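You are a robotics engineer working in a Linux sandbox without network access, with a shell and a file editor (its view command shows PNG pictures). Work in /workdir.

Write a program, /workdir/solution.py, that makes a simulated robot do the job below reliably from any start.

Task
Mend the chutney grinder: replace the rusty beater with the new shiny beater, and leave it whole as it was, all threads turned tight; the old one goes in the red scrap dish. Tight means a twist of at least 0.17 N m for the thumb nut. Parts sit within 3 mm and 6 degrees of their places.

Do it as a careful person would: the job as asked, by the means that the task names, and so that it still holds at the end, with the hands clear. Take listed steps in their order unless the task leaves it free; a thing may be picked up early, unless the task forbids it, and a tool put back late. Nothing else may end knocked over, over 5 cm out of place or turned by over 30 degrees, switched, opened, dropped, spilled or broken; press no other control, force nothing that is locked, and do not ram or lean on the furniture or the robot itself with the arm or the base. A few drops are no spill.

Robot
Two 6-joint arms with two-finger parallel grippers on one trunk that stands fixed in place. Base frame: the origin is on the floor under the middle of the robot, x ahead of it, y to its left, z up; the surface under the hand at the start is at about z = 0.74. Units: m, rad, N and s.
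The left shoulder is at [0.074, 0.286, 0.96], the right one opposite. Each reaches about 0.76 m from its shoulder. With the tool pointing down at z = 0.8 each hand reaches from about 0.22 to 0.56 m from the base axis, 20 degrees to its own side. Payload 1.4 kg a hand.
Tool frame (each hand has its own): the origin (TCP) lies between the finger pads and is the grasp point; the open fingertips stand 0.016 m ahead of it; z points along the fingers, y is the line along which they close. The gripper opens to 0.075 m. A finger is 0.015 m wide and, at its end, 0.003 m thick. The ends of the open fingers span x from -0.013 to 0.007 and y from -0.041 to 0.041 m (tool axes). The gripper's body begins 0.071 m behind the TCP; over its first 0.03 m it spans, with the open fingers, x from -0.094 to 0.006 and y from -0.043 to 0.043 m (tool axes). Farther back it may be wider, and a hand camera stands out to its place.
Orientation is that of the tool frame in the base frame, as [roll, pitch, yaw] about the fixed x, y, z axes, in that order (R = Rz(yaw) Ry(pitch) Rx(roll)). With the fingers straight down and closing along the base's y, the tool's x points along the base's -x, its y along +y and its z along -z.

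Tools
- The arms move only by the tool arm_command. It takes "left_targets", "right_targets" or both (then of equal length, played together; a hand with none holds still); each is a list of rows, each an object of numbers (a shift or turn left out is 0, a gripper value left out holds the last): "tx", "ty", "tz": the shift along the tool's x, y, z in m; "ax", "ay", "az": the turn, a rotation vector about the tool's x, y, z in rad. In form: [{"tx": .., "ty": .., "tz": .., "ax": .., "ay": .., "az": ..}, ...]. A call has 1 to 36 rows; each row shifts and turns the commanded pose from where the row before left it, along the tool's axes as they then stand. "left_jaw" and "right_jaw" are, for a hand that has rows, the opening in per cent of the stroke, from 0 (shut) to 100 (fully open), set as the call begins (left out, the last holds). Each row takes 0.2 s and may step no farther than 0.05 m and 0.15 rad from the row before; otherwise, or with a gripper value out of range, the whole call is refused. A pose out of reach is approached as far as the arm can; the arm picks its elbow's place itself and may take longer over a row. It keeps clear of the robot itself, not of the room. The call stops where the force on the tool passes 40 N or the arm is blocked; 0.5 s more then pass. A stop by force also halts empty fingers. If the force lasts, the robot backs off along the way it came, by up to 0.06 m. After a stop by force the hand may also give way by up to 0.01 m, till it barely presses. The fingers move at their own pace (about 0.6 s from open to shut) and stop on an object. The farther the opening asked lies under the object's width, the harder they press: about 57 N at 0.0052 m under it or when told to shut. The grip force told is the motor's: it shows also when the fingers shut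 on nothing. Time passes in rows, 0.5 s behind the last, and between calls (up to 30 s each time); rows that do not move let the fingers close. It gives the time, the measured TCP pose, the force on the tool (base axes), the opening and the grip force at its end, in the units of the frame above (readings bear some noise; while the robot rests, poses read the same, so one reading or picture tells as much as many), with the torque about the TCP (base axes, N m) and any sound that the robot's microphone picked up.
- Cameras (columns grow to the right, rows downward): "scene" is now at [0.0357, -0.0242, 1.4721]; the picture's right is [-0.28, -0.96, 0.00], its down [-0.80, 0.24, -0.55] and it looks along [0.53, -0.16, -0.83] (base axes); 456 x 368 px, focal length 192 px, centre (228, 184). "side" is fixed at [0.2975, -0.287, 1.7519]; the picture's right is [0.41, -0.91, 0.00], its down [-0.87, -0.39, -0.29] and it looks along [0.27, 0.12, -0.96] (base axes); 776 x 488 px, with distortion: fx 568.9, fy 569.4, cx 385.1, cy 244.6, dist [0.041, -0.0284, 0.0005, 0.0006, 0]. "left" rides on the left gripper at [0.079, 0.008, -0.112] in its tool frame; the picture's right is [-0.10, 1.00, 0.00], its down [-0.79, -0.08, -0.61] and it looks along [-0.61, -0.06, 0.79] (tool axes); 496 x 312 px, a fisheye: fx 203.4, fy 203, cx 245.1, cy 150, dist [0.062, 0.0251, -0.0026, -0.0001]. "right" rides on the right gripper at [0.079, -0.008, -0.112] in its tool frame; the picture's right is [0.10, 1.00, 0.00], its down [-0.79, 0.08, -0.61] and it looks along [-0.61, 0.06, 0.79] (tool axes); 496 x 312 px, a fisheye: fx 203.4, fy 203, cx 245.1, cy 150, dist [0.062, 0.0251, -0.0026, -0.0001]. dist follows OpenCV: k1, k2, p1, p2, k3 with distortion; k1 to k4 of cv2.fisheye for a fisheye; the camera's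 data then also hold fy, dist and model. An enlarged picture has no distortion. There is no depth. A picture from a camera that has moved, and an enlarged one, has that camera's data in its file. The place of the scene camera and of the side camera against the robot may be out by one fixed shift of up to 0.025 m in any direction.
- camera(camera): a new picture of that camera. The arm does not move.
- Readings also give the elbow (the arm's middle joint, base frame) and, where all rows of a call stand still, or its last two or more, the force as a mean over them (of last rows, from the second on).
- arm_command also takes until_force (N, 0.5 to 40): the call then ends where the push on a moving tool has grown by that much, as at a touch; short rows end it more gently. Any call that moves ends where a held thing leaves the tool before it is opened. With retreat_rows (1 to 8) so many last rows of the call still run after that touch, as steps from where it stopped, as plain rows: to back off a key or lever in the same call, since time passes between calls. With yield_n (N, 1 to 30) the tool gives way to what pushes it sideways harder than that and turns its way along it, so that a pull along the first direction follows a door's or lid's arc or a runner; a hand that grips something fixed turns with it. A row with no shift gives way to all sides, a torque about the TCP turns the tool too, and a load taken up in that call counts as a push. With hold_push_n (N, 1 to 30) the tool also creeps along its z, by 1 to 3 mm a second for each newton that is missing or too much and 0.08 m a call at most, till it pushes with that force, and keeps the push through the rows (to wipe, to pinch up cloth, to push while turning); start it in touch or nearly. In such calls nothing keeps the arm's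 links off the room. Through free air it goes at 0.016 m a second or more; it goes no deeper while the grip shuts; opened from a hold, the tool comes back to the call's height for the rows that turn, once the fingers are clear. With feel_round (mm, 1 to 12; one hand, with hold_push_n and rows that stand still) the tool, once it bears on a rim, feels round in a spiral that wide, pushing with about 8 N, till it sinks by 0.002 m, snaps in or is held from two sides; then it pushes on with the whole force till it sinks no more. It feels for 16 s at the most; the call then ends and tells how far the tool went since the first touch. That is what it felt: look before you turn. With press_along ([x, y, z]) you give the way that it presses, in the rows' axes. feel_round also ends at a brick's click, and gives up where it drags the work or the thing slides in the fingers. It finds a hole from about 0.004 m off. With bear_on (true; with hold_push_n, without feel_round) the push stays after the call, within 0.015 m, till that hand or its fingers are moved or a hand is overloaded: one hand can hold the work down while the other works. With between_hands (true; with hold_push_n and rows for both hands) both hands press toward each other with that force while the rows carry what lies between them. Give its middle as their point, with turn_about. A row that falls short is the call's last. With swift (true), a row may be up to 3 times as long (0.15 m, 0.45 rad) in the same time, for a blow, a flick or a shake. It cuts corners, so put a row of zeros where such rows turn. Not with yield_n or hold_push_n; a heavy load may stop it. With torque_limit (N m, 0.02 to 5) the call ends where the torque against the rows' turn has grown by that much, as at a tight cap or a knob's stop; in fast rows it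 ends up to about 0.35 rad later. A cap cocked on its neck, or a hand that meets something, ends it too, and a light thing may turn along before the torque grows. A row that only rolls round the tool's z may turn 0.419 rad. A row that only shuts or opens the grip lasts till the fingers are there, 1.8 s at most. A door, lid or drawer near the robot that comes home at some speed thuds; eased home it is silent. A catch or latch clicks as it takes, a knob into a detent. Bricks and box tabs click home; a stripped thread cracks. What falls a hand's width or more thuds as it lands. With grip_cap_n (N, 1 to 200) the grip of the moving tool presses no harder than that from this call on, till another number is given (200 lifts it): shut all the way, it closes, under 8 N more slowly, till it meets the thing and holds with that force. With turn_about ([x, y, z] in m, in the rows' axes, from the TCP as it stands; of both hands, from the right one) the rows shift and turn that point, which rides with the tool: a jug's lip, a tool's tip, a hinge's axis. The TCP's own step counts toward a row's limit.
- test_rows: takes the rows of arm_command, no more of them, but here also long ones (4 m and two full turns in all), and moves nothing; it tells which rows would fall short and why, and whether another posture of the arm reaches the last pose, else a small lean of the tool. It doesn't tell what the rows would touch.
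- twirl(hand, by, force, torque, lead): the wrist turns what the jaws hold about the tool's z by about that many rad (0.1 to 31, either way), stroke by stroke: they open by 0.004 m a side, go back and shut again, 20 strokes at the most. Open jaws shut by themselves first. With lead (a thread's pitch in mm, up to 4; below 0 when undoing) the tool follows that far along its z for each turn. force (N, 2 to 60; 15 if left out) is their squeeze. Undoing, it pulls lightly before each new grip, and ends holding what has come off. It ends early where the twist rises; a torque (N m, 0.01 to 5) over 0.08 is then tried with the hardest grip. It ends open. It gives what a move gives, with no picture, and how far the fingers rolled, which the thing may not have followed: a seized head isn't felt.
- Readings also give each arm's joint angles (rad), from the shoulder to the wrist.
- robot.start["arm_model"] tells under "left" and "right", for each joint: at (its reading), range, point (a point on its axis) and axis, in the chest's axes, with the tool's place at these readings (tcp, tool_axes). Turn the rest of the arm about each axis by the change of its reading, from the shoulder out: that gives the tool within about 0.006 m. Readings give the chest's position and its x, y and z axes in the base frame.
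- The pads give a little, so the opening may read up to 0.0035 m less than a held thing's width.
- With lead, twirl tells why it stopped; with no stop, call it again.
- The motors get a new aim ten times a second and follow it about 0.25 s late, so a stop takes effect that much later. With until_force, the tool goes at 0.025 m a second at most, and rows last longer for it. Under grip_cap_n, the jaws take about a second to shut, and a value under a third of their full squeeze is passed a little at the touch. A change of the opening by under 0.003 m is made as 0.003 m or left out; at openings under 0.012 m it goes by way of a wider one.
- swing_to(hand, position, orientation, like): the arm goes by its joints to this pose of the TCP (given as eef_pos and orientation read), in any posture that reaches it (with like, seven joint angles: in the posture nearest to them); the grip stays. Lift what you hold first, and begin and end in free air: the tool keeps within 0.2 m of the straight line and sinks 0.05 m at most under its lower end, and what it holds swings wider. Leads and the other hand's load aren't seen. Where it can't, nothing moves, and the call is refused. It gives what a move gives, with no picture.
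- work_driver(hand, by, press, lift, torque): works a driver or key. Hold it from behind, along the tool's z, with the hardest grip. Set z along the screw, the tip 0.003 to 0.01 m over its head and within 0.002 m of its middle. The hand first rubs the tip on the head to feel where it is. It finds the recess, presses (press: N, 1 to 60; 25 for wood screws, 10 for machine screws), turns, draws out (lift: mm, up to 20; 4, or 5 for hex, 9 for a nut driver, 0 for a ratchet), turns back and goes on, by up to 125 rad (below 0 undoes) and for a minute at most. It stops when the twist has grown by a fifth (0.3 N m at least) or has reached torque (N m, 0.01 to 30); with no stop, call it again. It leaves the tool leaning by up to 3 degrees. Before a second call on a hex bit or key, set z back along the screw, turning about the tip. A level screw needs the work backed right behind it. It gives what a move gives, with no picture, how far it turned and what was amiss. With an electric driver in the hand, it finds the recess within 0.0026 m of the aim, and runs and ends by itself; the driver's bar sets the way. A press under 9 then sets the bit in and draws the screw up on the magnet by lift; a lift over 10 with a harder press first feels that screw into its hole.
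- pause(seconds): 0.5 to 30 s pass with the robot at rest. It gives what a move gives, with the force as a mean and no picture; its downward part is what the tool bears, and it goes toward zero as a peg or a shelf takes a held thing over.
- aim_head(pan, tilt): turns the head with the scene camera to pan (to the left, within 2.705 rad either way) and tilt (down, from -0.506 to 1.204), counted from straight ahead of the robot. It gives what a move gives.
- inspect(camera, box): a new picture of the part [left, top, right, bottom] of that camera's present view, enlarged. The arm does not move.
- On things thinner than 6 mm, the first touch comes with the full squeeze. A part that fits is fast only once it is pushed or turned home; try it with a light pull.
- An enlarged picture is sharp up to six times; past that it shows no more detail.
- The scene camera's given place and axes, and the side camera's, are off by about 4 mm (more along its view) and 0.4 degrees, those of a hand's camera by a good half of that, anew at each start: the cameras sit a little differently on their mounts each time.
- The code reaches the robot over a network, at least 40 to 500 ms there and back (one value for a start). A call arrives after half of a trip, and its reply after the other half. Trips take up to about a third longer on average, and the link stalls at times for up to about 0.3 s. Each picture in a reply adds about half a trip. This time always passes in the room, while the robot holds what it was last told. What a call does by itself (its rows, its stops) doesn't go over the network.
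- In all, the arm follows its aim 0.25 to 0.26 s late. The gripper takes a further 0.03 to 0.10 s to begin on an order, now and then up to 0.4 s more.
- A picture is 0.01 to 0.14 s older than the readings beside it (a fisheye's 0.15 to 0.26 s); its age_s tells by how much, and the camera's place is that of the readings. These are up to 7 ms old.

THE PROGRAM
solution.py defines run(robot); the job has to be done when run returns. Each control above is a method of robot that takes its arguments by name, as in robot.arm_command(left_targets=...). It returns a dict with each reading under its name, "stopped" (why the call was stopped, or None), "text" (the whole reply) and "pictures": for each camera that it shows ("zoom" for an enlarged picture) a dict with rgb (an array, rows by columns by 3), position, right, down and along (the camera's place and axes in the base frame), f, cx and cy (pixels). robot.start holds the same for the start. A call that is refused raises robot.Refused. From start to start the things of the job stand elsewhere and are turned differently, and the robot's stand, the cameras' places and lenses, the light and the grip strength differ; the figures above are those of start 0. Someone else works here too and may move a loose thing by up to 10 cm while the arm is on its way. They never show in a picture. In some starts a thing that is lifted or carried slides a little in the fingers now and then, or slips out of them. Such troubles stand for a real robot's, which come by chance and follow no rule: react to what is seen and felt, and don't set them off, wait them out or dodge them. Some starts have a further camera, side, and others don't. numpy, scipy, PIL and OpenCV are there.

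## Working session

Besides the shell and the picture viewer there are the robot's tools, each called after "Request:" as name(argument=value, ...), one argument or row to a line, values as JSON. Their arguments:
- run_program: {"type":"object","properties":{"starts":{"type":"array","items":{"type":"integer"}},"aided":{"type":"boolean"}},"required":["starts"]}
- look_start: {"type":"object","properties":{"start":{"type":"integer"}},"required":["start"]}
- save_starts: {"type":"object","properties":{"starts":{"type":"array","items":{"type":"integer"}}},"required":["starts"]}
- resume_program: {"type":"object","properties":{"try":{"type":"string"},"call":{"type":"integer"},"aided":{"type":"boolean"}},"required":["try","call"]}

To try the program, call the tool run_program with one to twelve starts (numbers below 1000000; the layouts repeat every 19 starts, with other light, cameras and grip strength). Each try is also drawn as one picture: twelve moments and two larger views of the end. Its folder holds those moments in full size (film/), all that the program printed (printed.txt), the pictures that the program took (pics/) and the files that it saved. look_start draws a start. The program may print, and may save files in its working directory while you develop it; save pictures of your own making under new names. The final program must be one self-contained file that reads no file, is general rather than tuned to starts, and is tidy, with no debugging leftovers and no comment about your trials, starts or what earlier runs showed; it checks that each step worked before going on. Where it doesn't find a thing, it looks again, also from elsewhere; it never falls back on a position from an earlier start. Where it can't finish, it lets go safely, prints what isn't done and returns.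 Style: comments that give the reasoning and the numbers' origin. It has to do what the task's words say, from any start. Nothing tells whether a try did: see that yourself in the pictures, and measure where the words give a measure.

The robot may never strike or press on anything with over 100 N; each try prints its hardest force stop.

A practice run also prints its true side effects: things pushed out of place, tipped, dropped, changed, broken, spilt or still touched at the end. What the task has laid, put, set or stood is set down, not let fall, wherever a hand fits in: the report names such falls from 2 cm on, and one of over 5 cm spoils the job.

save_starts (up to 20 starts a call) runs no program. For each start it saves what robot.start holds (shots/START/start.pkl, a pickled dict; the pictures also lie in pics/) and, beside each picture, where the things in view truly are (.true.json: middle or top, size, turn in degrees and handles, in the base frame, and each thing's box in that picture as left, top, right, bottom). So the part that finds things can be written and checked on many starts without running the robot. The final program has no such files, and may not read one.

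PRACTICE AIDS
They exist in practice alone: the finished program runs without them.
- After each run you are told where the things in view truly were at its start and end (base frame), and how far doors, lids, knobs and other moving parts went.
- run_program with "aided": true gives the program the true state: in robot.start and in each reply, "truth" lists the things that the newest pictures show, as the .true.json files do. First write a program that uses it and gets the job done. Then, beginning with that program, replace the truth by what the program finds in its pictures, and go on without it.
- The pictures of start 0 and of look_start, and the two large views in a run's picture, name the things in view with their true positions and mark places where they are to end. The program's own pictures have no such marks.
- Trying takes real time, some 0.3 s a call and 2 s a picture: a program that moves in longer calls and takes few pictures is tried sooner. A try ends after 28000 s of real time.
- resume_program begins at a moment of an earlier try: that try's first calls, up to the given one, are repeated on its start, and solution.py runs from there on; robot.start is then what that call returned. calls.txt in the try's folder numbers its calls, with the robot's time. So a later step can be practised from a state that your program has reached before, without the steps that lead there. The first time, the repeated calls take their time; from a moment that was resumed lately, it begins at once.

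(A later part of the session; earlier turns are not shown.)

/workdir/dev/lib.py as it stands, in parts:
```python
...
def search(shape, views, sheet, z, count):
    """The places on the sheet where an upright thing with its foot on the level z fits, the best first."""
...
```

```bash
cd /workdir; awk '/^STEP 7/,0' runs/046_start40/out.txt | sed 's/fit \[\([0-9.]*\)[^]]*\]/f\1/; s/  */ /g; s/\[ /[/g' | cut -c1-200 | head -90
```

```text
STEP 7 put the rusty beater in the scrap dish t479.6 cpu 85
 . r t480.5 n1 {'swing': 1} [0.459 -0.2625 0.8009] e [0.6 0. 0.2] [-0. -0.2 -0.2] F [-3.5 -0.3 1.4] T [0. -0.05 -0.04] w 0.0345 g 0.0 
 . r t484.1 n15 {'jaw': 43.87} [0.4605 -0.0867 0.8532] e [0.6 -0.9 -0.1] [-0.2 0.1 -0.2] F [-4.6 -3.1 0.3] T [-0.02 0.01 -0.03] w 0.0345 g 0.0 
 view 47 r
S r v47 rusty beater [0.4602 -0.0819 0.791 ] y138 t0.0 f0.56 dguess [-1.7 1.9 0.9] dtrue [-3.8 3.1 1. ] y1 t0
 . r t485.9 n1 [0.4601 -0.0845 0.8318] e [1.8 -0.5 2.7] [0. -0. -0.4] F [0.1 -0.4 2.9] T [-0.05 0. -0.04] w 0.0345 g 0.1 
 . r t487.3 n4 [0.4594 -0.0839 0.8162] e [1.1 0.1 2. ] [0.1 -0. -0.2] F [-0.8 0.4 1.3] T [-0.05 0.03 0. ] w 0.0345 g 0.1 
 . r t488.3 n2 [0.458 -0.0851 0.814 ] e [-0.3 -1.1 -0.2] [0. 0.1 -0.2] F [0.8 0.8 2. ] T [-0.03 0.06 -0.01] w 0.0345 g 0.0 
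 . r t489.3 n2 [0.4569 -0.0854 0.8127] e [-1.4 -1.3 -1.5] [-0.1 0.2 -0.2] F [-0.5 -0.1 -0.2] T [-0.02 0.05 -0.01] w 0.0345 g 0.0 
 . r t490.3 n2 [0.4601 -0.0832 0.815 ] e [1.8 0.8 0.8] [0.1 -0.2 -0.2] F [-3.1 -2.7 0.6] T [0. -0.01 0.02] w 0.0345 g 0.1 
 . r t491.7 n3 {'jaw': 0.0} [0.4592 -0.0831 0.8142] e [0.9 1. 0. ] [0.1 -0.2 -0.1] F [-0.8 -0.8 0.2] T [-0.03 0.01 0.01] w 0.0168 g 55.2 
 . r t493.9 n8 [0.4584 -0.0831 0.8585] e [0.1 0.9 -3.3] [0. -0. -0.1] F [0.2 1.3 -2.6] T [0. 0. 0.02] w 0.0168 g 55.2 
 . r t494.8 n1 {'swing': 1} [0.4587 -0.084 0.8601] e [0.4 0. -1.7] [0. -0.1 -0.2] F [3. 1.1 -1.8] T [0.02 -0.01 -0.02] w 0.0168 g 55.4 
 . r t498.8 n17 [0.6545 -0.322 0.9157] e [-3.4 2.2 0.3] [0.2 0.3 0.3] F [0.2 -0.1 -0.3] T [-0.05 0.04 -0.03] w 0.0168 g 55.1 
 view 48 r
S r v48 scrap dish [0.773 -0.3358 0.7455] y81 t0.3 f0.88 dguess [-6.2 2.1 5.5] dtrue [1. 6.2 5.5] y1 t0
 . r t500.2 n1 {'swing': 1} [0.6577 -0.324 0.9163] e [-0.3 0.2 0.9] [0.2 0. 0. ] F [-6.2 -0.2 -1.4] T [0.01 -0.04 -0.02] w 0.0168 g 54.5 
 . r t502.8 n10 [0.7456 -0.3371 0.7978] e [-1.8 -1. -3.5] [0.2 0.9 -0.2] F [-7.3 0.4 1. ] T [0.01 0.08 -0.02] w 0.0168 g 54.9 
 view 49 r
S r v49 rusty beater* [0.7625 -0.3353 0.7806] y92 t37.3 f0.78 dguess [1.6 1. 0.3] dtrue [7.5 4.7 7.6] y0 t37
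 view 50 r
S r v50 scrap dish [0.7775 -0.3377 0.7452] y81 t0.3 f0.82 dguess [4.5 -1.9 -0.3] dtrue [5.5 4.3 5.2] y1 t0
 . r t504.2 n2 [0.7485 -0.3357 0.8007] e [1.1 0.4 -0.5] [0.2 0.3 -0.1] F [-6.9 1.2 1.5] T [0.01 0.05 -0.02] w 0.0168 g 54.6 
 . r t506.0 n6 [0.7505 -0.3358 0.7813] e [3.1 0.3 6. ] [0.1 -0.7 -0.2] F [-6.6 0.4 4.4] T [0.01 0.12 -0.01] w 0.0168 g 55.3 
 . r t507.2 n3 [0.7477 -0.337 0.8094] e [0.3 -0.9 -5.8] [0.2 0.5 -0.2] F [-0.3 0.7 -2. ] T [-0.02 -0.06 -0.07] w 0.0168 g 55.5 
 . r t508.1 n1 {'swing': 1} [0.7462 -0.3361 0.8113] e [-1.2 -0. -4. ] [0.2 0.6 -0.1] F [7.4 -0.4 -2.5] T [0.02 0.01 -0.02] w 0.0168 g 55.5 
 . r t511.5 n14 [0.4953 -0.35 0.8323] e [2.4 0. -2.4] [0.2 -0.3 0.3] F [6.4 -0.4 -0.9] T [0. 0.03 0.02] w 0.0168 g 55.0 
 view 51 r
S r v51 lid [0.4862 -0.3581 0.748 ] y155 t0.1 f0.88 dguess [-0.7 -1.5 4. ] dtrue [1.9 1.4 4. ] y1 t0
 . r t513.6 n1 {'swing': 1} [0.4918 -0.3494 0.8333] e [-1.1 0.7 -1.3] [0.1 -0. 0.3] F [6.9 0.1 -0.9] T [0.05 0.04 0.03] w 0.0168 g 55.2 
 . r t516.0 n9 [0.4614 -0.2475 0.8367] e [-2.5 0.2 0.9] [0.2 0.3 0.2] F [5.2 1. -1. ] T [0.02 0.05 0.02] w 0.0168 g 55.4 
 view 52 r
S r v52 thumb nut [0.416 -0.2616 0.7455] y-4 t0.0 f0.87 dguess [0.7 -1.2 1.5] dtrue [0. 1.4 1.5] y3 t0
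 . r t517.2 n1 {'swing': 1} [0.4633 -0.2475 0.8368] e [-0.6 0.2 1. ] [0.2 -0. 0.2] F [-5.7 -0.2 -0.1] T [0. 0.02 0.01] w 0.0168 g 54.9 
 . r t519.2 n7 [0.487 -0.2495 0.8409] e [-0.5 1.7 -0.6] [0.1 0.4 0.3] F [4.1 0.8 -0.9] T [0. -0.01 0.02] w 0.0168 g 55.1 
 view 53 r
S r v53 collar [0.4601 -0.2632 0.7459] y-0 t0.0 f0.85 dguess [-0.6 -2. 1.9] dtrue [1.1 0.8 1.9] y42 t0
 . r t520.3 n1 {'swing': 1} [0.4868 -0.2499 0.8406] e [-0.7 1.3 -0.9] [-0. 0.5 0.1] F [3.1 0.2 -0.6] T [0.03 0.04 0.04] w 0.0168 g 54.6 
 . r t522.5 n8 [0.5457 -0.2607 0.9012] e [-1.1 0.6 0.4] [0. -0.2 0.1] F [-5.7 -0.3 -1.1] T [0.02 -0.01 -0.05] w 0.0168 g 55.1 
 view 54 r
S r v54 shiny beater [0.5439 -0.271 0.7416] y1 t0.1 f0.78 dguess [1. -2. -2.4] dtrue [1.9 2. -2.4] y0 t0
 . r t524.3 n1 {'swing': 1} [0.5474 -0.2608 0.9013] e [0.6 0.5 0.5] [0. -0.4 0.1] F [-6.9 0.9 -2.2] T [0. -0.02 -0.03] w 0.0168 g 55.0 
 . r t527.7 n14 [0.7458 -0.3389 0.7982] e [-2.2 -0.6 -0.8] [0.1 0.9 -0.3] F [-5.2 0.1 0.6] T [0. 0.07 -0.03] w 0.0168 g 54.6 
 view 55 r
S r v55 rusty beater* [0.7605 -0.3361 0.7793] y98 t31.4 f0.73 dguess [0. -0.2 -0.5] dtrue [6.5 4.9 7.3] y1 t31
 . r t529.0 n2 [0.7492 -0.3389 0.7994] e [1.3 -0.6 0.4] [0. 0.4 -0.4] F [-6.9 0.8 0.6] T [-0.02 -0.01 -0.02] w 0.0168 g 55.2 
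 . r t530.9 n6 [0.7527 -0.34 0.7803] e [4.7 -1.7 7.4] [0.1 -1.1 -0.3] F [7.4 -1. 4. ] T [-0.05 0.22 -0.03] w 0.0168 g 55.1 
 . r t532.2 n3 [0.7462 -0.3382 0.8085] e [0.2 0.1 -4.5] [0.2 0.8 -0.2] F [-8.3 -0.3 -1.6] T [0.03 -0.08 -0.01] w 0.0168 g 55.7 
 . r t533.2 n1 {'swing': 1} [0.7434 -0.338 0.8082] e [-2.6 0.3 -4.7] [0.2 1.2 -0.2] F [11.2 -0.9 -3.2] T [-0.01 0.12 -0.03] w 0.0168 g 54.2 
 . r t536.8 n15 [0.4922 -0.3519 0.8392] e [-0.1 -0.4 0.5] [0.1 -0.1 0.2] F [-3.9 0.1 -0.8] T [0.02 -0.01 0.02] w 0.0168 g 54.8 
 view 56 r
S r v56 lid [0.4858 -0.3574 0.7475] y155 t0.1 f0.89 dguess [-0.5 0.6 -0.5] dtrue [1.5 2. 3.5] y1 t0
 . r t538.9 n1 {'swing': 1} [0.4928 -0.3515 0.8397] e [0.5 0. 1. ] [0.1 -0.3 0.2] F [-4.2 1.1 -1.3] T [0.03 -0.04 0.03] w 0.0168 g 54.7 
 . r t541.3 n9 [0.4644 -0.2493 0.8356] e [-0.2 -0.3 -1.6] [0.1 0.1 0.1] F [6. 1.1 -1.2] T [-0.01 0. 0.01] w 0.0168 g 55.2 
 view 57 r
S r v57 thumb nut [0.4157 -0.2619 0.7457] y-3 t0.0 f0.88 dguess [-0.3 -0.3 0.2] dtrue [-0.3 1.1 1.7] y4 t0
 . r t542.4 n1 {'swing': 1} [0.4644 -0.2493 0.8356] e [-0.2 -0.3 -1.6] [0.1 0.1 0.1] F [5.1 -0.3 -1.1] T [0.04 0.01 -0.02] w 0.0168 g 54.9 
 . r t544.4 n7 [0.4867 -0.2527 0.8413] e [-0.3 0.6 -2.2] [0.1 0.4 0.1] F [4.3 0.4 -1.4] T [0.01 0.06 0.03] w 0.0168 g 55.3 
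 view 58 r
S r v58 collar [0.4601 -0.2635 0.7461] y-0 t0.0 f0.84 dguess [-0. -0.3 0.2] dtrue [1.1 0.5 2.1] y42 t0
 . r t545.5 n1 {'swing': 1} [0.4859 -0.253 0.8419] e [-1.1 0.3 -1.6] [0.1 0.3 0.1] F [6.1 1.6 -1.9] T [-0.01 0. -0.01] w 0.0168 g 54.7 
 . r t547.8 n8 [0.5483 -0.2617 0.8998] e [0.5 1.8 1.3] [0.1 -0. 0.2] F [-5. 0.1 -1. ] T [0. -0.01 -0.03] w 0.0168 g 54.6 
 view 59 r
S r v59 shiny beater [0.5441 -0.2714 0.7418] y1 t0.1 f0.77 dguess [0.2 -0.5 0.1] dtrue [2.1 1.6 -2.2] y0 t0
 . r t549.8 n1 {'swing': 1} [0.5482 -0.2626 0.8993] e [0.4 0.8 0.8] [0.1 0. 0.2] F [2.2 0. 0.7] T [0.02 0.04 -0.01] w 0.0168 g 55.3 
 . r t553.2 n14 [0.7462 -0.3384 0.7986] e [-2.2 -0.1 -0.4] [-0.1 0.9 -0.3] F [-3.9 0.2 0.1] T [-0.02 0.06 0.01] w 0.0168 g 55.1 
 view 60 r
S r v60 rusty beater* [0.7607 -0.3357 0.7798] y98 t31.5 f0.76 dguess [0.1 -0.2 -0.4] dtrue [6.7 6.3 7.8] y1 t31
 . r t554.5 n2 [0.7488 -0.3388 0.799 ] e [0.4 -0.5 0.1] [-0.1 0.5 -0.3] F [-7.7 2.1 1.2] T [0. -0.04 -0.02] w 0.0168 g 55.2 
 . r t556.3 n6 [0.7524 -0.3397 0.7797] e [4. -1.4 6.7] [-0.1 -0.4 -0.2] F [-6.6 0.4 5.5] T [-0.02 0.15 -0.07] w 0.0168 g 54.8 
 . r t557.7 n3 [0.7475 -0.3393 0.8091] e [1.2 -1. -3.8] [-0. 0.4 -0.2] F [7.9 -0.3 -1.9] T [0.03 -0.06 -0.01] w 0.0168 g 55.0 
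 . r t558.6 n1 {'swing': 1} [0.7447 -0.3379 0.8084] e [-1.6 0.4 -4.6] [-0. 0.9 -0.2] F [8.6 -0.9 -1.9] T [-0.02 0.01 0.01] w 0.0168 g 55.3 
 . r t562.2 n15 [0.4919 -0.3481 0.8363] e [0.1 2.8 -1.9] [0.3 0.2 0.2] F [7.5 -0.8 -0.4] T [0.01 0. 0.02] w 0.0168 g 54.8 
 view 61 r
S r v61 lid [0.4861 -0.358 0.7479] y155 t0.1 f0.87 dguess [0.4 -0.6 0.3] dtrue [1.8 1.5 3.9] y1 t0
 . r t564.3 n1 {'swing': 1} [0.4918 -0.3499 0.8364] e [-0. 1. -1.9] [0.4 0.3 -0. ] F [5. 0.1 -0.1] T [0.02 0.05 -0.01] w 0.0168 g 55.0 
 . r t566.7 n9 [0.4646 -0.2493 0.8364] e [0.2 0.1 -1.1] [0.2 0.3 0.1] F [6. 0.8 -1.1] T [-0.01 0.02 -0.01] w 0.0168 g 54.8 
 view 62 r
S r v62 thumb nut [0.4161 -0.2621 0.7457] y-3 t0.1 f0.85 dguess [0.3 -0.2 0. ] dtrue [0.1 0.9 1.7] y4 t0
 . r t567.9 n1 {'swing': 1} [0.4638 -0.249 0.836 ] e [-0.6 0.4 -1.5] [0.2 0.2 0.1] F [5.5 1. -0.5] T [0. 0.03 0.01] w 0.0168 g 54.8 
 . r t569.9 n7 [0.4861 -0.2537 0.8418] e [-0.8 -0. -1.9] [0.1 0.5 0.1] F [4.6 0.8 -1. ] T [-0.01 0.01 0.03] w 0.0168 g 55.2 
 view 63 r
S r v63 collar [0.4602 -0.2636 0.7462] y-0 t0.0 f0.84 dguess [0.1 -0.1 0.1] dtrue [1.2 0.4 2.2] y42 t0
 . r t571.0 n1 {'swing': 1} [0.4861 -0.2533 0.8422] e [-0.9 0.4 -1.5] [0.1 0.4 0.2] F [4.4 -0.5 -0.8] T [0.02 0.02 0.02] w 0.0168 g 55.2 
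 . r t573.2 n8 [0.5494 -0.2637 0.8997] e [1.4 0.2 1.1] [0.1 -0.1 0.1] F [-5.8 -0. -1.1] T [-0.01 -0.03 -0.05] w 0.0168 g 54.8 
 view 64 r
S r v64 shiny beater [0.5439 -0.2711 0.742 ] y1 t0.2 f0.76 dguess [-0.2 0.3 0.2] dtrue [1.9 1.9 -2. ] y0 t0
 . r t575.2 n1 {'swing': 1} [0.5472 -0.2636 0.8977] e [-0.8 0.3 -0.9] [0. 0.3 0.2] F [5.6 0.7 1. ] T [0.01 0.04 -0.04] w 0.0168 g 55.6 
 . r t578.6 n14 [0.7444 -0.3391 0.7982] e [-3.9 -0.7 -0.7] [-0.2 0.8 -0.4] F [-8.2 1.2 0.6] T [-0.04 0.1 -0.01] w 0.0168 g 55.2 
 view 65 r
```

```bash
cd /workdir && awk '/^STEP 12/,0' runs/046_start47/out.txt | sed 's/fit \[\([0-9.]*\)[^]]*\]/f\1/; s/  */ /g; s/\[ /[/g' | awk '/^twist/{f=1} f' | cut -c1-200 | head -90
```

```text
(no output)
```

```bash
cd /workdir && awk '/^STEP 7/,0' runs/046_start40/out.txt | sed 's/fit \[\([0-9.]*\)[^]]*\]/f\1/; s/  */ /g; s/\[ /[/g' | cut -c1-200 | tail -24; grep calib runs/046_start40/out.txt; echo; awk '/^STEP 12/,0' runs/046_start47/out.txt | sed 's/fit \[\([0-9.]*\)[^]]*\]/f\1/; s/  */ /g; s/\[ /[/g' | awk '/ jar /{f=1} f' | cut -c1-200 | head -50
```

```text
 . r t598.5 n8 [0.5475 -0.2648 0.8982] e [-0.3 -1.2 -0.6] [0.1 0.2 -0. ] F [1.4 0.3 0.5] T [-0.02 0.03 -0.03] w 0.0168 g 55.0 
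 view 69 r
S r v69 shiny beater [0.544 -0.2712 0.7423] y1 t0.1 f0.76 dguess [0.1 -0.1 0.3] dtrue [2. 1.8 -1.7] y0 t0
ERROR Traceback (most recent call last):
 File "solution.py", line 2132, in run
 try: globals().get("before_step", lambda *a: 0)(job, i); job.attempt(step)
 ~~~~~~~~~~~^^^^^^
 File "solution.py", line 1481, in attempt
 return step()
 File "solution.py", line 1837, in scrap_old_beater
 hand.set_down(self.into_dish, dish)
 ~~~~~~~~~~~~~^^^^^^^^^^^^^^^^^^^^^^
 File "solution.py", line 1396, in set_down
 raise Failed(f"the {self.held.name} doesn't come down on the {onto.name}")
<run_path>.Failed: the rusty beater doesn't come down on the scrap dish

 . r t600.9 n3 {'jaw': 43.73} [0.5485 -0.2645 0.8989] e [0.7 -0.9 0.1] [0.1 0. -0. ] F [-5.7 -0.2 -1. ] T [0. -0.03 -0.02] w 0.0328 g 0.0 
 . r t602.1 n3 [0.5418 -0.265 0.9491] e [2. -0.8 0.3] [0.1 -0.1 -0.1] F [-7.9 -0.5 -1.5] T [0.03 -0.07 0. ] w 0.0328 g 0.1 
 . l t603.5 n3 {'jaw': 66.67} [0.3788 -0.018 0.8213] e [1.7 0.3 1.3] [0. 0. 0.2] F [-0.5 0.9 -1.6] T [-0.02 0. 0.08] w 0.0502 g 0.1 
 . l t605.3 n6 [0.378 -0.0172 0.8907] e [0.8 1.2 0.7] [-0.1 0.1 0. ] F [-0.1 0.1 -2.7] T [-0.05 -0.02 0.01] w 0.0502 g 0.1 
 . l t606.1 n1 {'swing': 1} [0.3772 -0.0177 0.8904] e [0.1 0.7 0.4] [-0.1 0.1 -0. ] F [0.2 0.2 0.6] T [-0.02 -0.03 0. ] w 0.0502 g 0.2 
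 . l t610.3 n18 [0.2713 0.3119 0.9987] e [1.3 1.9 -1.3] [-0.5 0. 0.3] F [-2.9 0.1 -1.9] T [-0.02 -0.02 0.02] w 0.0502 g 0.0 
 . r t611.1 n1 {'swing': 1} [0.5388 -0.2644 0.9473] e [-1. -0.2 -1.5] [0. 0.6 0.1] F [6.9 1. 2.5] T [-0.01 0.05 -0.04] w 0.0328 g 0.1 
 . r t614.7 n15 [0.2718 -0.31 1. ] e [1.8 0. 0. ] [0. -0. -0.1] F [2.4 0.3 1.4] T [-0.01 -0.02 -0.02] w 0.0328 g 0.1 
calibration left 1537 [ 0.    0.65 -0.17  3.36  0.2  -0.88] [-0.0011  0.0018 -0.0002  0.001  -0.0001 -0.0006]
calibration right 2518 [ 0.    0.87  0.13 -0.73 -2.34 -1.11] [ 0.0005 -0.0001 -0.0032  0.0034 -0.0028 -0.    ]

S r v65 jar [0.4127 -0.0874 0.7416] y134 t0.5 f0.7 dguess [-0.4 1.7 -0.3] dtrue [-3. 6.4 2.1] y1 t0
 . r t930.9 n1 {'swing': 1} [0.4124 -0.0888 0.9231] e [-0.6 0.4 -0.8] [-0. 0.2 0. ] F [4.4 3.3 1. ] T [-0.04 0.04 0.01] w 0.0296 g 0.1 
 . r t935.1 n16 {'jaw': 39.07} [0.4457 -0.3685 0.8242] e [-2.7 0.7 2.2] [-0.1 -0.2 -0.1] F [-4. 0.7 0.5] T [-0.02 0.02 -0.05] w 0.0296 g 0.1 
 view 66 r
S r v66 lid [0.4486 -0.3696 0.7447] y-173 t0.1 f0.91 dguess [0.2 -0.4 0.7] dtrue [-0.3 6.3 0.7] y0 t0
 . r t938.0 n1 [0.4468 -0.3694 0.7998] e [-1.7 0.2 2.2] [-0.1 -0.3 -0.2] F [0.3 -0.1 2.6] T [0. 0. -0.03] w 0.0296 g 0.1 
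 . r t939.8 n4 [0.4474 -0.3694 0.7846] e [-1.2 0.2 1.9] [-0.1 -0.1 -0.1] F [-2.2 0.4 1.2] T [-0.03 -0.01 -0.03] w 0.0296 g 0.1 
 . r t941.1 n2 [0.4484 -0.369 0.7826] e [-0.2 0.6 -0.1] [-0. -0.1 -0.1] F [0.7 0.6 -0.6] T [-0.03 0.08 -0.02] w 0.0296 g 0.0 
 . r t942.8 n3 {'jaw': 0.0} [0.4489 -0.3692 0.7823] e [0.3 0.4 -0.4] [-0.1 -0.1 -0.1] F [-3.3 0.7 0.5] T [0. 0.02 0. ] w 0.0131 g 57.7 
 . r t944.4 n3 [0.4493 -0.3687 0.8 ] e [0.8 0.9 -2.7] [-0. -0. -0.1] F [0.2 -0.7 -2.1] T [-0.04 -0.01 0.01] w 0.0131 g 58.2 
 . r t945.8 n1 {'swing': 1} [0.4485 -0.3694 0.8009] e [-0. 0.2 -1.8] [-0.1 0. -0.2] F [5.2 -0.7 -1.3] T [-0.02 0. -0.01] w 0.0131 g 57.8 
 . r t951.4 n23 [0.4137 -0.0899 0.9163] e [-0.5 -1.2 0.4] [-0.3 0.2 0. ] F [-0.8 -0.8 0.3] T [-0.05 0.04 -0.02] w 0.0131 g 58.5 
 view 67 r
S r v67 lid* [0.417 -0.0876 0.8796] y134 t7.0 f0.75 dguess [0.4 -0.9 0.6] dtrue [-0.8 7.7 1.6] y0 t7
 . r t953.5 n1 [0.4137 -0.0889 0.9104] e [-0.8 -1.1 0.2] [0.2 0. 0.3] F [1.8 0.8 0.6] T [-0.03 0.02 0.04] w 0.0131 g 58.0 
 . r t954.9 n2 [0.4135 -0.0883 0.9095] e [-1. -0.6 -0.6] [0.2 0.2 0.3] F [-2.5 -1.8 -1.1] T [0. 0.02 0. ] w 0.0131 g 58.4 
 . r t956.3 n2 [0.4146 -0.0876 0.9097] e [0.1 0.1 -0.5] [0.3 -0.1 0.3] F [-3.1 -1.4 -1.4] T [0.05 0.01 0.02] w 0.0131 g 58.1 
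 . r t958.1 n4 [0.4145 -0.0866 0.8954] e [0.1 1.2 2.3] [0.3 -0.1 0.4] F [-0.4 -0.7 0.9] T [-0.02 0.02 0. ] w 0.0131 g 58.3 
 . r t960.2 n6 [0.4095 -0.0926 0.8922] e [2.2 2.1 -1. ] [0.4 -0.4 -0. ] F [4.7 3.1 0.2] T [0.02 0.04 0. ] w 0.0131 g 57.8 
 . r t964.0 n14 [0.4121 -0.0894 0.8884] e [1.3 2. 4.2] [0.7 -0.4 0.3] F [-3.6 -1.6 3.8] T [-0.13 -0.06 0.03] w 0.0131 g 58.1 
 . r t965.9 n5 [0.4125 -0.0893 0.8875] e [0.3 0.7 6.9] [0.4 -0.2 0.2] F [-3.3 -1.4 8.6] T [-0.39 -0.06 -0.01] w 0.0131 g 57.9 
 . r t967.7 n4 [0.4126 -0.0893 0.8864] e [0.4 0.7 8.8] [0.4 -0.3 0.1] F [2.8 1.4 17.1] T [-0.88 0.01 -0.04] w 0.0131 g 58.1 
 . r t969.4 n4 [0.4127 -0.0894 0.8851] e [0.5 0.6 10.4] [0.4 -0.5 -0.1] F [0.7 0.9 18.7] T [-0.89 -0.02 -0.05] w 0.0131 g 57.3 
 . r t971.3 n4 [0.4126 -0.0891 0.8841] e [0.4 0.9 12.5] [0.5 -0.7 -0. ] F [1.3 0.7 21.9] T [-0.88 0.13 0. ] w 0.0133 g 58.1 
 . r t973.1 n4 [0.4111 -0.0892 0.8821] e [-1.1 0.8 13.5] [0.4 -0.3 -0.1] F [0.6 -0.7 24.4] T [-0.91 0.15 0.05] w 0.0133 g 58.2 
 . r t975.9 n9 [0.4142 -0.0876 0.9068] e [0.6 0.9 -1.8] [0.2 0.2 -0.1] F [-1.5 -0.6 -1.9] T [0.04 0. 0.03] w 0.0133 g 58.2 
 . r t977.1 n1 {'swing': 1} [0.4144 -0.0877 0.9073] e [0.7 0.9 -1.4] [0.2 0.2 -0.1] F [5.3 2.6 -0.2] T [0.04 -0.02 0.01] w 0.0133 g 57.4 
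 . r t979.2 n6 [0.413 -0.0885 0.916 ] e [-1.5 -0.8 -1.1] [-0.4 0.4 -0. ] F [2.2 1.3 0. ] T [-0.03 0.01 -0.02] w 0.0133 g 57.9 
 view 68 r
S r v68 lid* [0.416 -0.0877 0.8789] y134 t5.6 f0.74 dguess [0.7 -1.5 -0.5] dtrue [-0.6 6.7 2.9] y1 t5
 . r t981.3 n1 [0.414 -0.0896 0.912 ] e [-0.7 -1.3 -0.6] [-0.6 0.1 -0. ] F [5.6 2.7 0.4] T [-0.07 0.01 -0.02] w 0.0133 g 57.7 
 . r t982.8 n2 [0.4148 -0.0885 0.9122] e [0.1 -0.2 -0.3] [-0.4 0. 0. ] F [-5.1 -1.1 -0.5] T [-0.03 -0.03 0. ] w 0.0133 g 58.2 
 . r t984.5 n4 [0.4159 -0.0888 0.8974] e [1.1 -0.5 1.9] [-0.5 -0.1 -0.1] F [-0.2 0.4 1.4] T [-0.04 0.01 -0.03] w 0.0133 g 57.9 
 . r t986.7 n6 [0.4101 -0.0934 0.8949] e [2.5 1.8 -0.7] [-0.2 -0.2 -0.3] F [4.5 2.8 0.1] T [-0.06 -0.02 -0.04] w 0.0133 g 57.6 
 . r t990.4 n14 [0.4122 -0.0912 0.8893] e [1.2 0.6 2.7] [0.1 -0.4 0. ] F [-3.8 -1.7 2.1] T [-0.11 0.02 0.04] w 0.0133 g 58.1 
 . r t992.4 n5 [0.412 -0.0904 0.8886] e [-0.5 0.1 5.6] [0.1 -0.2 0.1] F [-0.8 -0.9 8.4] T [-0.42 0.12 0.02] w 0.0133 g 58.1 
 . r t994.1 n4 [0.4118 -0.0904 0.8877] e [-0.6 0.1 7.7] [0. -0.3 -0. ] F [3.2 1. 15.7] T [-0.79 -0.02 0.03] w 0.0133 g 58.1 
 . r t995.9 n4 [0.412 -0.0904 0.8868] e [-0.4 0.1 9.8] [0. -0.3 -0.1] F [2.4 0.8 20. ] T [-0.94 0.17 0.04] w 0.0133 g 57.6 
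 . r t997.6 n4 [0.4119 -0.0907 0.886 ] e [-0.6 -0.2 12. ] [0.1 -0.3 -0.1] F [-0.6 -0.8 20.8] T [-0.98 0.17 0.06] w 0.0133 g 57.7 
 . r t999.3 n4 [0.4106 -0.0914 0.8846] e [-1.9 -1. 13.6] [0. -0. -0.1] F [1.3 0.7 24.2] T [-1.13 0.39 0.06] w 0.0133 g 57.4 
 . r t1002.1 n9 [0.4149 -0.0878 0.911 ] e [1. 1.3 0. ] [0.1 -0.2 0. ] F [2.4 0.1 -1. ] T [0.01 0.02 0.03] w 0.0133 g 58.0 
 . r t1003.3 n1 {'swing': 1} [0.4148 -0.0878 0.911 ] e [0.9 1.3 -0.1] [0. -0.1 -0. ] F [0.9 -1.3 0.3] T [0.03 -0.05 0. ] w 0.0133 g 58.0 
 . r t1005.5 n6 [0.4146 -0.0889 0.914 ] e [-0.1 -0.6 0.4] [-0.3 0.1 0. ] F [-0.2 -0.1 0.9] T [-0.04 0. -0.02] w 0.0133 g 57.8 
 view 69 r
S r v69 lid* [0.4173 -0.0868 0.8767] y134 t6.1 f0.75 dguess [0.4 -0.8 -0.3] dtrue [-1.5 7.4 1.7] y0 t6
 . r t1007.7 n1 [0.4143 -0.0892 0.907 ] e [-0.3 -0.8 -1.6] [-0.5 0.3 -0.2] F [-1.3 -0.2 -1.3] T [-0.04 -0.05 -0.03] w 0.0133 g 58.4 
 . r t1009.1 n2 [0.4144 -0.0892 0.9072] e [-0.2 -0.8 -1.3] [-0.5 0.1 -0.1] F [-0.8 -0.1 -1.9] T [-0.02 0.01 -0.02] w 0.0133 g 58.4 
 . r t1010.4 n2 [0.4151 -0.0881 0.909 ] e [0.5 0.4 0.5] [-0.4 -0. -0.1] F [-2. -0.4 -1.8] T [-0.04 -0.02 -0.02] w 0.0133 g 58.2 
 . r t1012.1 n4 [0.4151 -0.0881 0.8949] e [0.6 0.3 3.3] [-0.4 -0. -0.1] F [-0.5 0.8 1. ] T [-0.04 0.04 -0.01] w 0.0133 g 57.8 
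 . r t1014.3 n6 [0.4103 -0.0935 0.8929] e [2.9 1.9 1.4] [-0.1 -0.3 -0.2] F [4.6 2.8 -0.2] T [-0.04 0.05 -0.01] w 0.0133 g 58.2 
```

```bash
cd /workdir && cat > /tmp/lid.py <<'EOF'
import sys,glob,re,numpy as np
def vec(s): return np.array(s.split(),float)
for d in sorted(sum((glob.glob('/workdir/runs/%s*'%r) for r in sys.argv[1:]),[])):
    L=open(d+'/out.txt').read().split('\n')
    try: a=[i for i,l in enumerate(L) if l.startswith('STEP 12')][0]
    except IndexError: continue
    idx=[i for i in range(a,len(L)) if re.match(r'S r v\d+ lid\*',L[i])]
    for i in idx:
        j=next(k for k in range(i,len(L)) if ' n14 ' in L[k])
        out=[]
        for k in range(j-2,j+6):
            m=re.search(r'n(\d+) .*?\[([^\]]*)\] e \[([^\]]*)\] \[([^\]]*)\] F \[([^\]]*)\] T \[([^\]]*)\]',L[k])
            if not m: break
            e,F,T=vec(m[3]),vec(m[5]),vec(m[6]); s=np.array([-.72,-.69,0]); t=np.array([-.69,.72,0])
            if k<=j: out.append('e(%.1f %.1f %.1f) F%.0f/%.0f'%(e@s,e@t,e[2],F@s,F[2]))
            else: out.append('z%.1f F%.0f r(%.0f %.0f)'%(e[2],F[2],*(np.array([-T[1],T[0],0])/max(F[2],3)*1e3@np.c_[s,t])))
            if 'snap' in L[k]: out.append('SNAP');break
            if k==j: out.append('|')
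        print(d[-11:-8]+d[-2:],' '.join(out)[:215])
EOF
python3 /tmp/lid.py 046 045 043
```

```text
04310 e(-0.6 -0.1 0.8) F0/2 e(-3.0 -0.3 -0.6) F-5/-0 e(-2.7 -0.1 1.4) F4/-1 | z3.1 F4 r(72 -7) z5.4 F7 r(48 -33) z6.4 F13 r(48 -22) SNAP
04311 e(0.9 0.3 1.7) F-1/0 e(-3.0 -0.3 -0.1) F-6/-0 e(-2.4 0.2 4.1) F3/6 | z7.2 F11 r(23 -40) z9.1 F16 r(27 -44) z10.0 F18 r(27 -43) z12.5 F21 r(25 -37) z13.4 F26 r(22 -34)
04311 e(1.5 -0.3 0.8) F-0/0 e(-2.7 0.1 -0.3) F-5/-0 e(-0.2 0.2 3.0) F4/4 | z5.8 F9 r(40 -30) z8.1 F18 r(46 -22) z10.5 F20 r(44 -22) z12.0 F23 r(41 -29) z13.1 F25 r(44 -21)
04311 e(-0.2 0.1 -0.4) F1/0 e(-3.9 -0.6 -0.7) F-4/-0 e(-3.4 1.5 2.4) F3/3 | z4.7 F6 r(37 -39) z6.7 F13 r(42 -35) z9.1 F14 r(40 -34) z11.1 F20 r(46 -27) z12.7 F22 r(43 -23) SNAP
04312 e(-1.1 -0.2 1.5) F0/1 e(-3.7 -0.2 -1.8) F-5/-0 e(-3.2 0.2 1.0) F5/-1 | z3.3 F5 r(33 -31) z4.5 F8 r(70 -29) SNAP
04313 e(0.1 -0.5 1.1) F0/1 e(-2.6 -0.9 -0.8) F-5/-0 e(-2.9 0.7 0.7) F4/-1 | z3.1 F3 r(75 5) z5.2 F8 r(32 -37) z6.3 F13 r(48 -16) SNAP
04314 e(0.8 0.1 0.7) F1/-1 e(-2.0 -0.8 -0.4) F-6/-0 e(-1.5 0.3 1.5) F0/0 | z2.6 F2 r(33 -15) z5.1 F7 r(46 -24) z6.2 F9 r(48 -22) SNAP
04315 e(-0.1 -0.1 0.5) F0/1 e(-3.8 -0.8 -0.4) F-6/-0 e(-3.7 0.0 1.2) F4/1 | z3.7 F4 r(18 -39) z5.1 F10 r(33 -36) z6.7 F14 r(43 -23) SNAP
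04316 e(-0.7 -1.2 3.1) F-2/2 e(-3.9 -1.1 -2.1) F-5/0 e(-2.9 -0.2 1.2) F5/-1 | z2.5 F3 r(68 10) z4.3 F8 r(41 -33) z6.3 F10 r(42 -33) z8.1 F15 r(49 -12) SNAP
04317 e(0.8 0.6 1.2) F0/0 e(-3.2 0.4 -0.9) F-5/-0 e(-2.7 1.0 1.2) F3/-0 | z2.6 F4 r(63 -5) z4.7 F10 r(35 -15) z6.6 F14 r(59 -0) SNAP
/04t6 e(-0.3 0.4 1.9) F0/1 e(-3.4 0.1 -0.7) F-5/-0 e(-3.0 0.3 1.5) F5/-1 | z3.4 F4 r(40 -5) z5.1 F8 r(32 -36) z6.7 F11 r(29 -23) SNAP
/04t7 e(0.3 -0.4 -0.2) F-2/0 e(-3.6 -0.6 -1.4) F-6/-0 e(-3.2 0.4 1.0) F4/1 | z3.1 F8 r(37 -26) z4.3 F11 r(54 -15) SNAP
/04t8 e(0.7 -0.2 1.8) F-1/0 e(-4.1 -0.9 -0.4) F-6/-0 e(-4.1 1.1 1.3) F1/0 | z3.2 F4 r(69 -1) z4.9 F9 r(39 -18) z7.0 F13 r(34 -7) z8.5 F18 r(44 6) SNAP
/04t9 e(-1.2 -0.3 0.3) F-1/1 e(-4.3 -0.3 -2.0) F-5/-0 e(-3.9 1.2 0.7) F4/0 | z2.8 F5 r(69 -21) z4.0 F9 r(65 -8) SNAP
04522 e(0.4 0.6 1.8) F1/1 e(-3.3 -0.1 -1.2) F-5/-0 e(-3.0 0.4 0.8) F4/1 | z3.7 F4 r(66 -3) z5.4 F8 r(47 13) z6.8 F11 r(51 21) SNAP
04523 e(0.1 0.2 0.8) F-1/1 e(-3.7 -0.3 -1.0) F-5/0 e(-3.9 1.0 1.1) F2/-0 | z3.2 F4 r(70 -5) z5.1 F10 r(31 -21) z6.5 F12 r(42 -13) SNAP
04526 e(0.2 1.5 0.4) F0/1 e(-3.4 0.2 -1.7) F-5/-0 e(-3.0 1.8 0.4) F5/1 | z2.6 F4 r(66 12) z4.9 F12 r(33 -7) z6.4 F16 r(48 -1) SNAP
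04530 e(-0.6 -0.8 -0.7) F1/1 e(-3.7 -2.3 -1.6) F-6/-0 e(-2.4 -1.6 4.4) F4/6 | z6.9 F12 r(22 -44) z9.0 F19 r(26 -39) z11.6 F21 r(26 -40) z12.4 F23 r(20 -44) z13.6 F26 r(17 -32)
04530 e(-0.2 0.5 -1.1) F0/1 e(-3.8 0.1 -2.6) F-6/-0 e(-3.6 1.1 -0.2) F2/-1 | z1.3 F3 r(57 8) z3.9 F7 r(47 10) z5.0 F11 r(64 7) SNAP
04531 e(0.9 1.2 1.7) F0/1 e(-2.6 -0.4 -1.3) F-5/0 e(-2.7 1.3 0.5) F4/-1 | z3.5 F2 r(-11 -56) z4.4 F8 r(57 -33) SNAP
04532 e(0.1 0.1 0.8) F1/2 e(-3.9 0.0 -1.3) F-5/0 e(-3.9 1.3 0.7) F4/1 | z3.1 F5 r(51 -27) z5.0 F9 r(35 -35) z6.7 F12 r(47 -16) SNAP
04533 e(0.9 0.8 -1.4) F-1/1 e(-3.4 -1.6 -0.3) F-5/0 e(-3.2 0.1 0.9) F3/0 | z2.7 F4 r(69 -15) z4.8 F9 r(45 -25) z6.4 F14 r(44 -13) SNAP
04534 e(-1.1 -0.5 1.0) F-1/1 e(-3.7 -0.8 -0.9) F-4/-0 e(-3.9 0.0 1.0) F2/-0 | z3.5 F4 r(23 -43) z5.1 F9 r(28 -31) z6.7 F14 r(49 -15) SNAP
04535 e(0.2 0.3 0.6) F1/1 e(-4.1 -0.8 -1.5) F-6/-0 e(-3.2 0.2 1.3) F4/-0 | z2.9 F4 r(53 -1) z4.5 F9 r(71 -20) SNAP
04536 e(0.1 0.1 0.2) F-0/0 e(-2.4 -0.1 -0.2) F-5/-0 e(-2.0 0.3 1.7) F4/0 | z3.3 F4 r(59 -20) z4.3 F9 r(70 -7) SNAP
04538 e(0.9 -0.4 0.5) F1/1 e(-4.3 -1.2 -1.2) F-5/0 e(-3.8 -0.5 0.6) F5/-1 | z2.8 F5 r(42 -18) z4.0 F10 r(52 -11) SNAP
04539 e(-0.1 -0.1 0.8) F-1/0 e(-3.5 -0.7 -0.7) F-6/0 e(-3.0 0.1 0.8) F4/-1 | z3.1 F5 r(63 -6) z4.7 F8 r(43 -28) z6.9 F13 r(39 -17) z9.2 F14 r(36 -15) z10.8 F20 r(42 -12) SNAP
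04641 e(1.0 1.4 0.2) F0/0 e(-3.9 0.5 -1.6) F-6/-0 e(-3.3 1.6 1.0) F4/-1 | z3.1 F3 r(64 10) z5.1 F7 r(37 -28) z6.9 F12 r(58 -5) SNAP
04642 e(0.7 1.3 0.4) F1/1 e(-4.1 0.1 -0.8) F-5/1 e(-3.9 0.6 0.5) F4/-0 | z2.8 F4 r(65 8) z4.0 F8 r(45 30) SNAP
04643 e(-0.8 0.5 1.3) F2/1 e(-3.2 -1.4 -1.1) F-6/-0 e(-2.5 0.8 1.6) F5/-1 | z2.9 F4 r(42 -19) z4.3 F6 r(63 -29) SNAP
04644 e(-0.1 -0.5 0.6) F-1/2 e(-3.0 -1.1 -2.3) F-5/0 e(-2.5 -0.0 1.0) F5/-1 | z2.8 F3 r(-2 -75) z5.2 F8 r(21 -41) z7.2 F15 r(13 -42) z9.0 F18 r(12 -35) SNAP
04645 e(-0.1 -0.3 0.4) F-1/1 e(-3.8 -0.8 -1.9) F-5/-0 e(-3.4 0.1 0.9) F4/1 | z2.5 F6 r(49 -20) z3.6 F9 r(67 -7) SNAP
04646 e(-0.4 -0.9 1.5) F3/-1 e(-3.8 -1.6 -0.1) F-6/-0 e(-2.8 0.1 4.1) F4/4 | z7.0 F9 r(25 -34) z8.9 F17 r(29 -40) z10.9 F20 r(29 -37) z12.4 F22 r(29 -42) z14.0 F24 r(28 -32)
04646 e(1.3 1.5 3.0) F1/2 e(-3.4 0.1 -0.2) F-6/-0 e(-0.3 0.6 3.3) F4/3 | z6.2 F7 r(41 -24) z8.4 F16 r(48 -22) z10.4 F20 r(51 -25) z12.6 F22 r(46 -21) z13.7 F24 r(49 -11)
04646 e(0.2 -0.1 0.1) F2/0 e(-4.0 -1.0 0.3) F-6/-0 e(-3.5 0.1 2.5) F3/2 | z4.6 F5 r(55 -15) z6.4 F11 r(37 -29) z9.0 F15 r(48 -30) z10.9 F19 r(49 -23) z12.4 F22 r(49 -13) SNAP
04647 e(-0.9 0.8 2.3) F1/1 e(-3.0 -0.0 -1.0) F-6/0 e(-2.3 0.5 4.2) F4/4 | z6.9 F9 r(26 -37) z8.8 F17 r(36 -37) z10.4 F19 r(32 -35) z12.5 F22 r(32 -25) z13.5 F24 r(30 -23)
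04647 e(-0.4 -1.1 1.9) F-0/1 e(-3.0 -0.4 -0.7) F-5/0 e(-1.3 -0.4 2.7) F4/2 | z5.6 F8 r(45 -26) z7.7 F16 r(34 -37) z9.8 F20 r(39 -28) z12.0 F21 r(38 -28) z13.6 F24 r(44 -22)
04647 e(-0.6 -0.2 3.3) F-0/1 e(-3.4 -0.6 1.4) F-5/-0 e(-2.5 0.5 6.2) F4/5 | z8.7 F11 r(30 -41) z11.2 F15 r(34 -36) z13.3 F20 r(36 -38) z14.5 F23 r(39 -41) z15.5 F26 r(31 -31)
04647 e(0.1 -0.6 1.4) F-0/1 e(-3.0 -0.6 -0.4) F-5/-0 e(-2.5 0.6 4.1) F3/5 | z6.5 F11 r(32 -40) z8.8 F19 r(34 -39) z11.2 F20 r(36 -40) z12.3 F23 r(31 -34) z13.8 F25 r(29 -31)Traceback (most recent call last):
  File "/tmp/lid.py", line 9, in <module>
    j=next(k for k in range(i,len(L)) if ' n14 ' in L[k])
StopIteration
```

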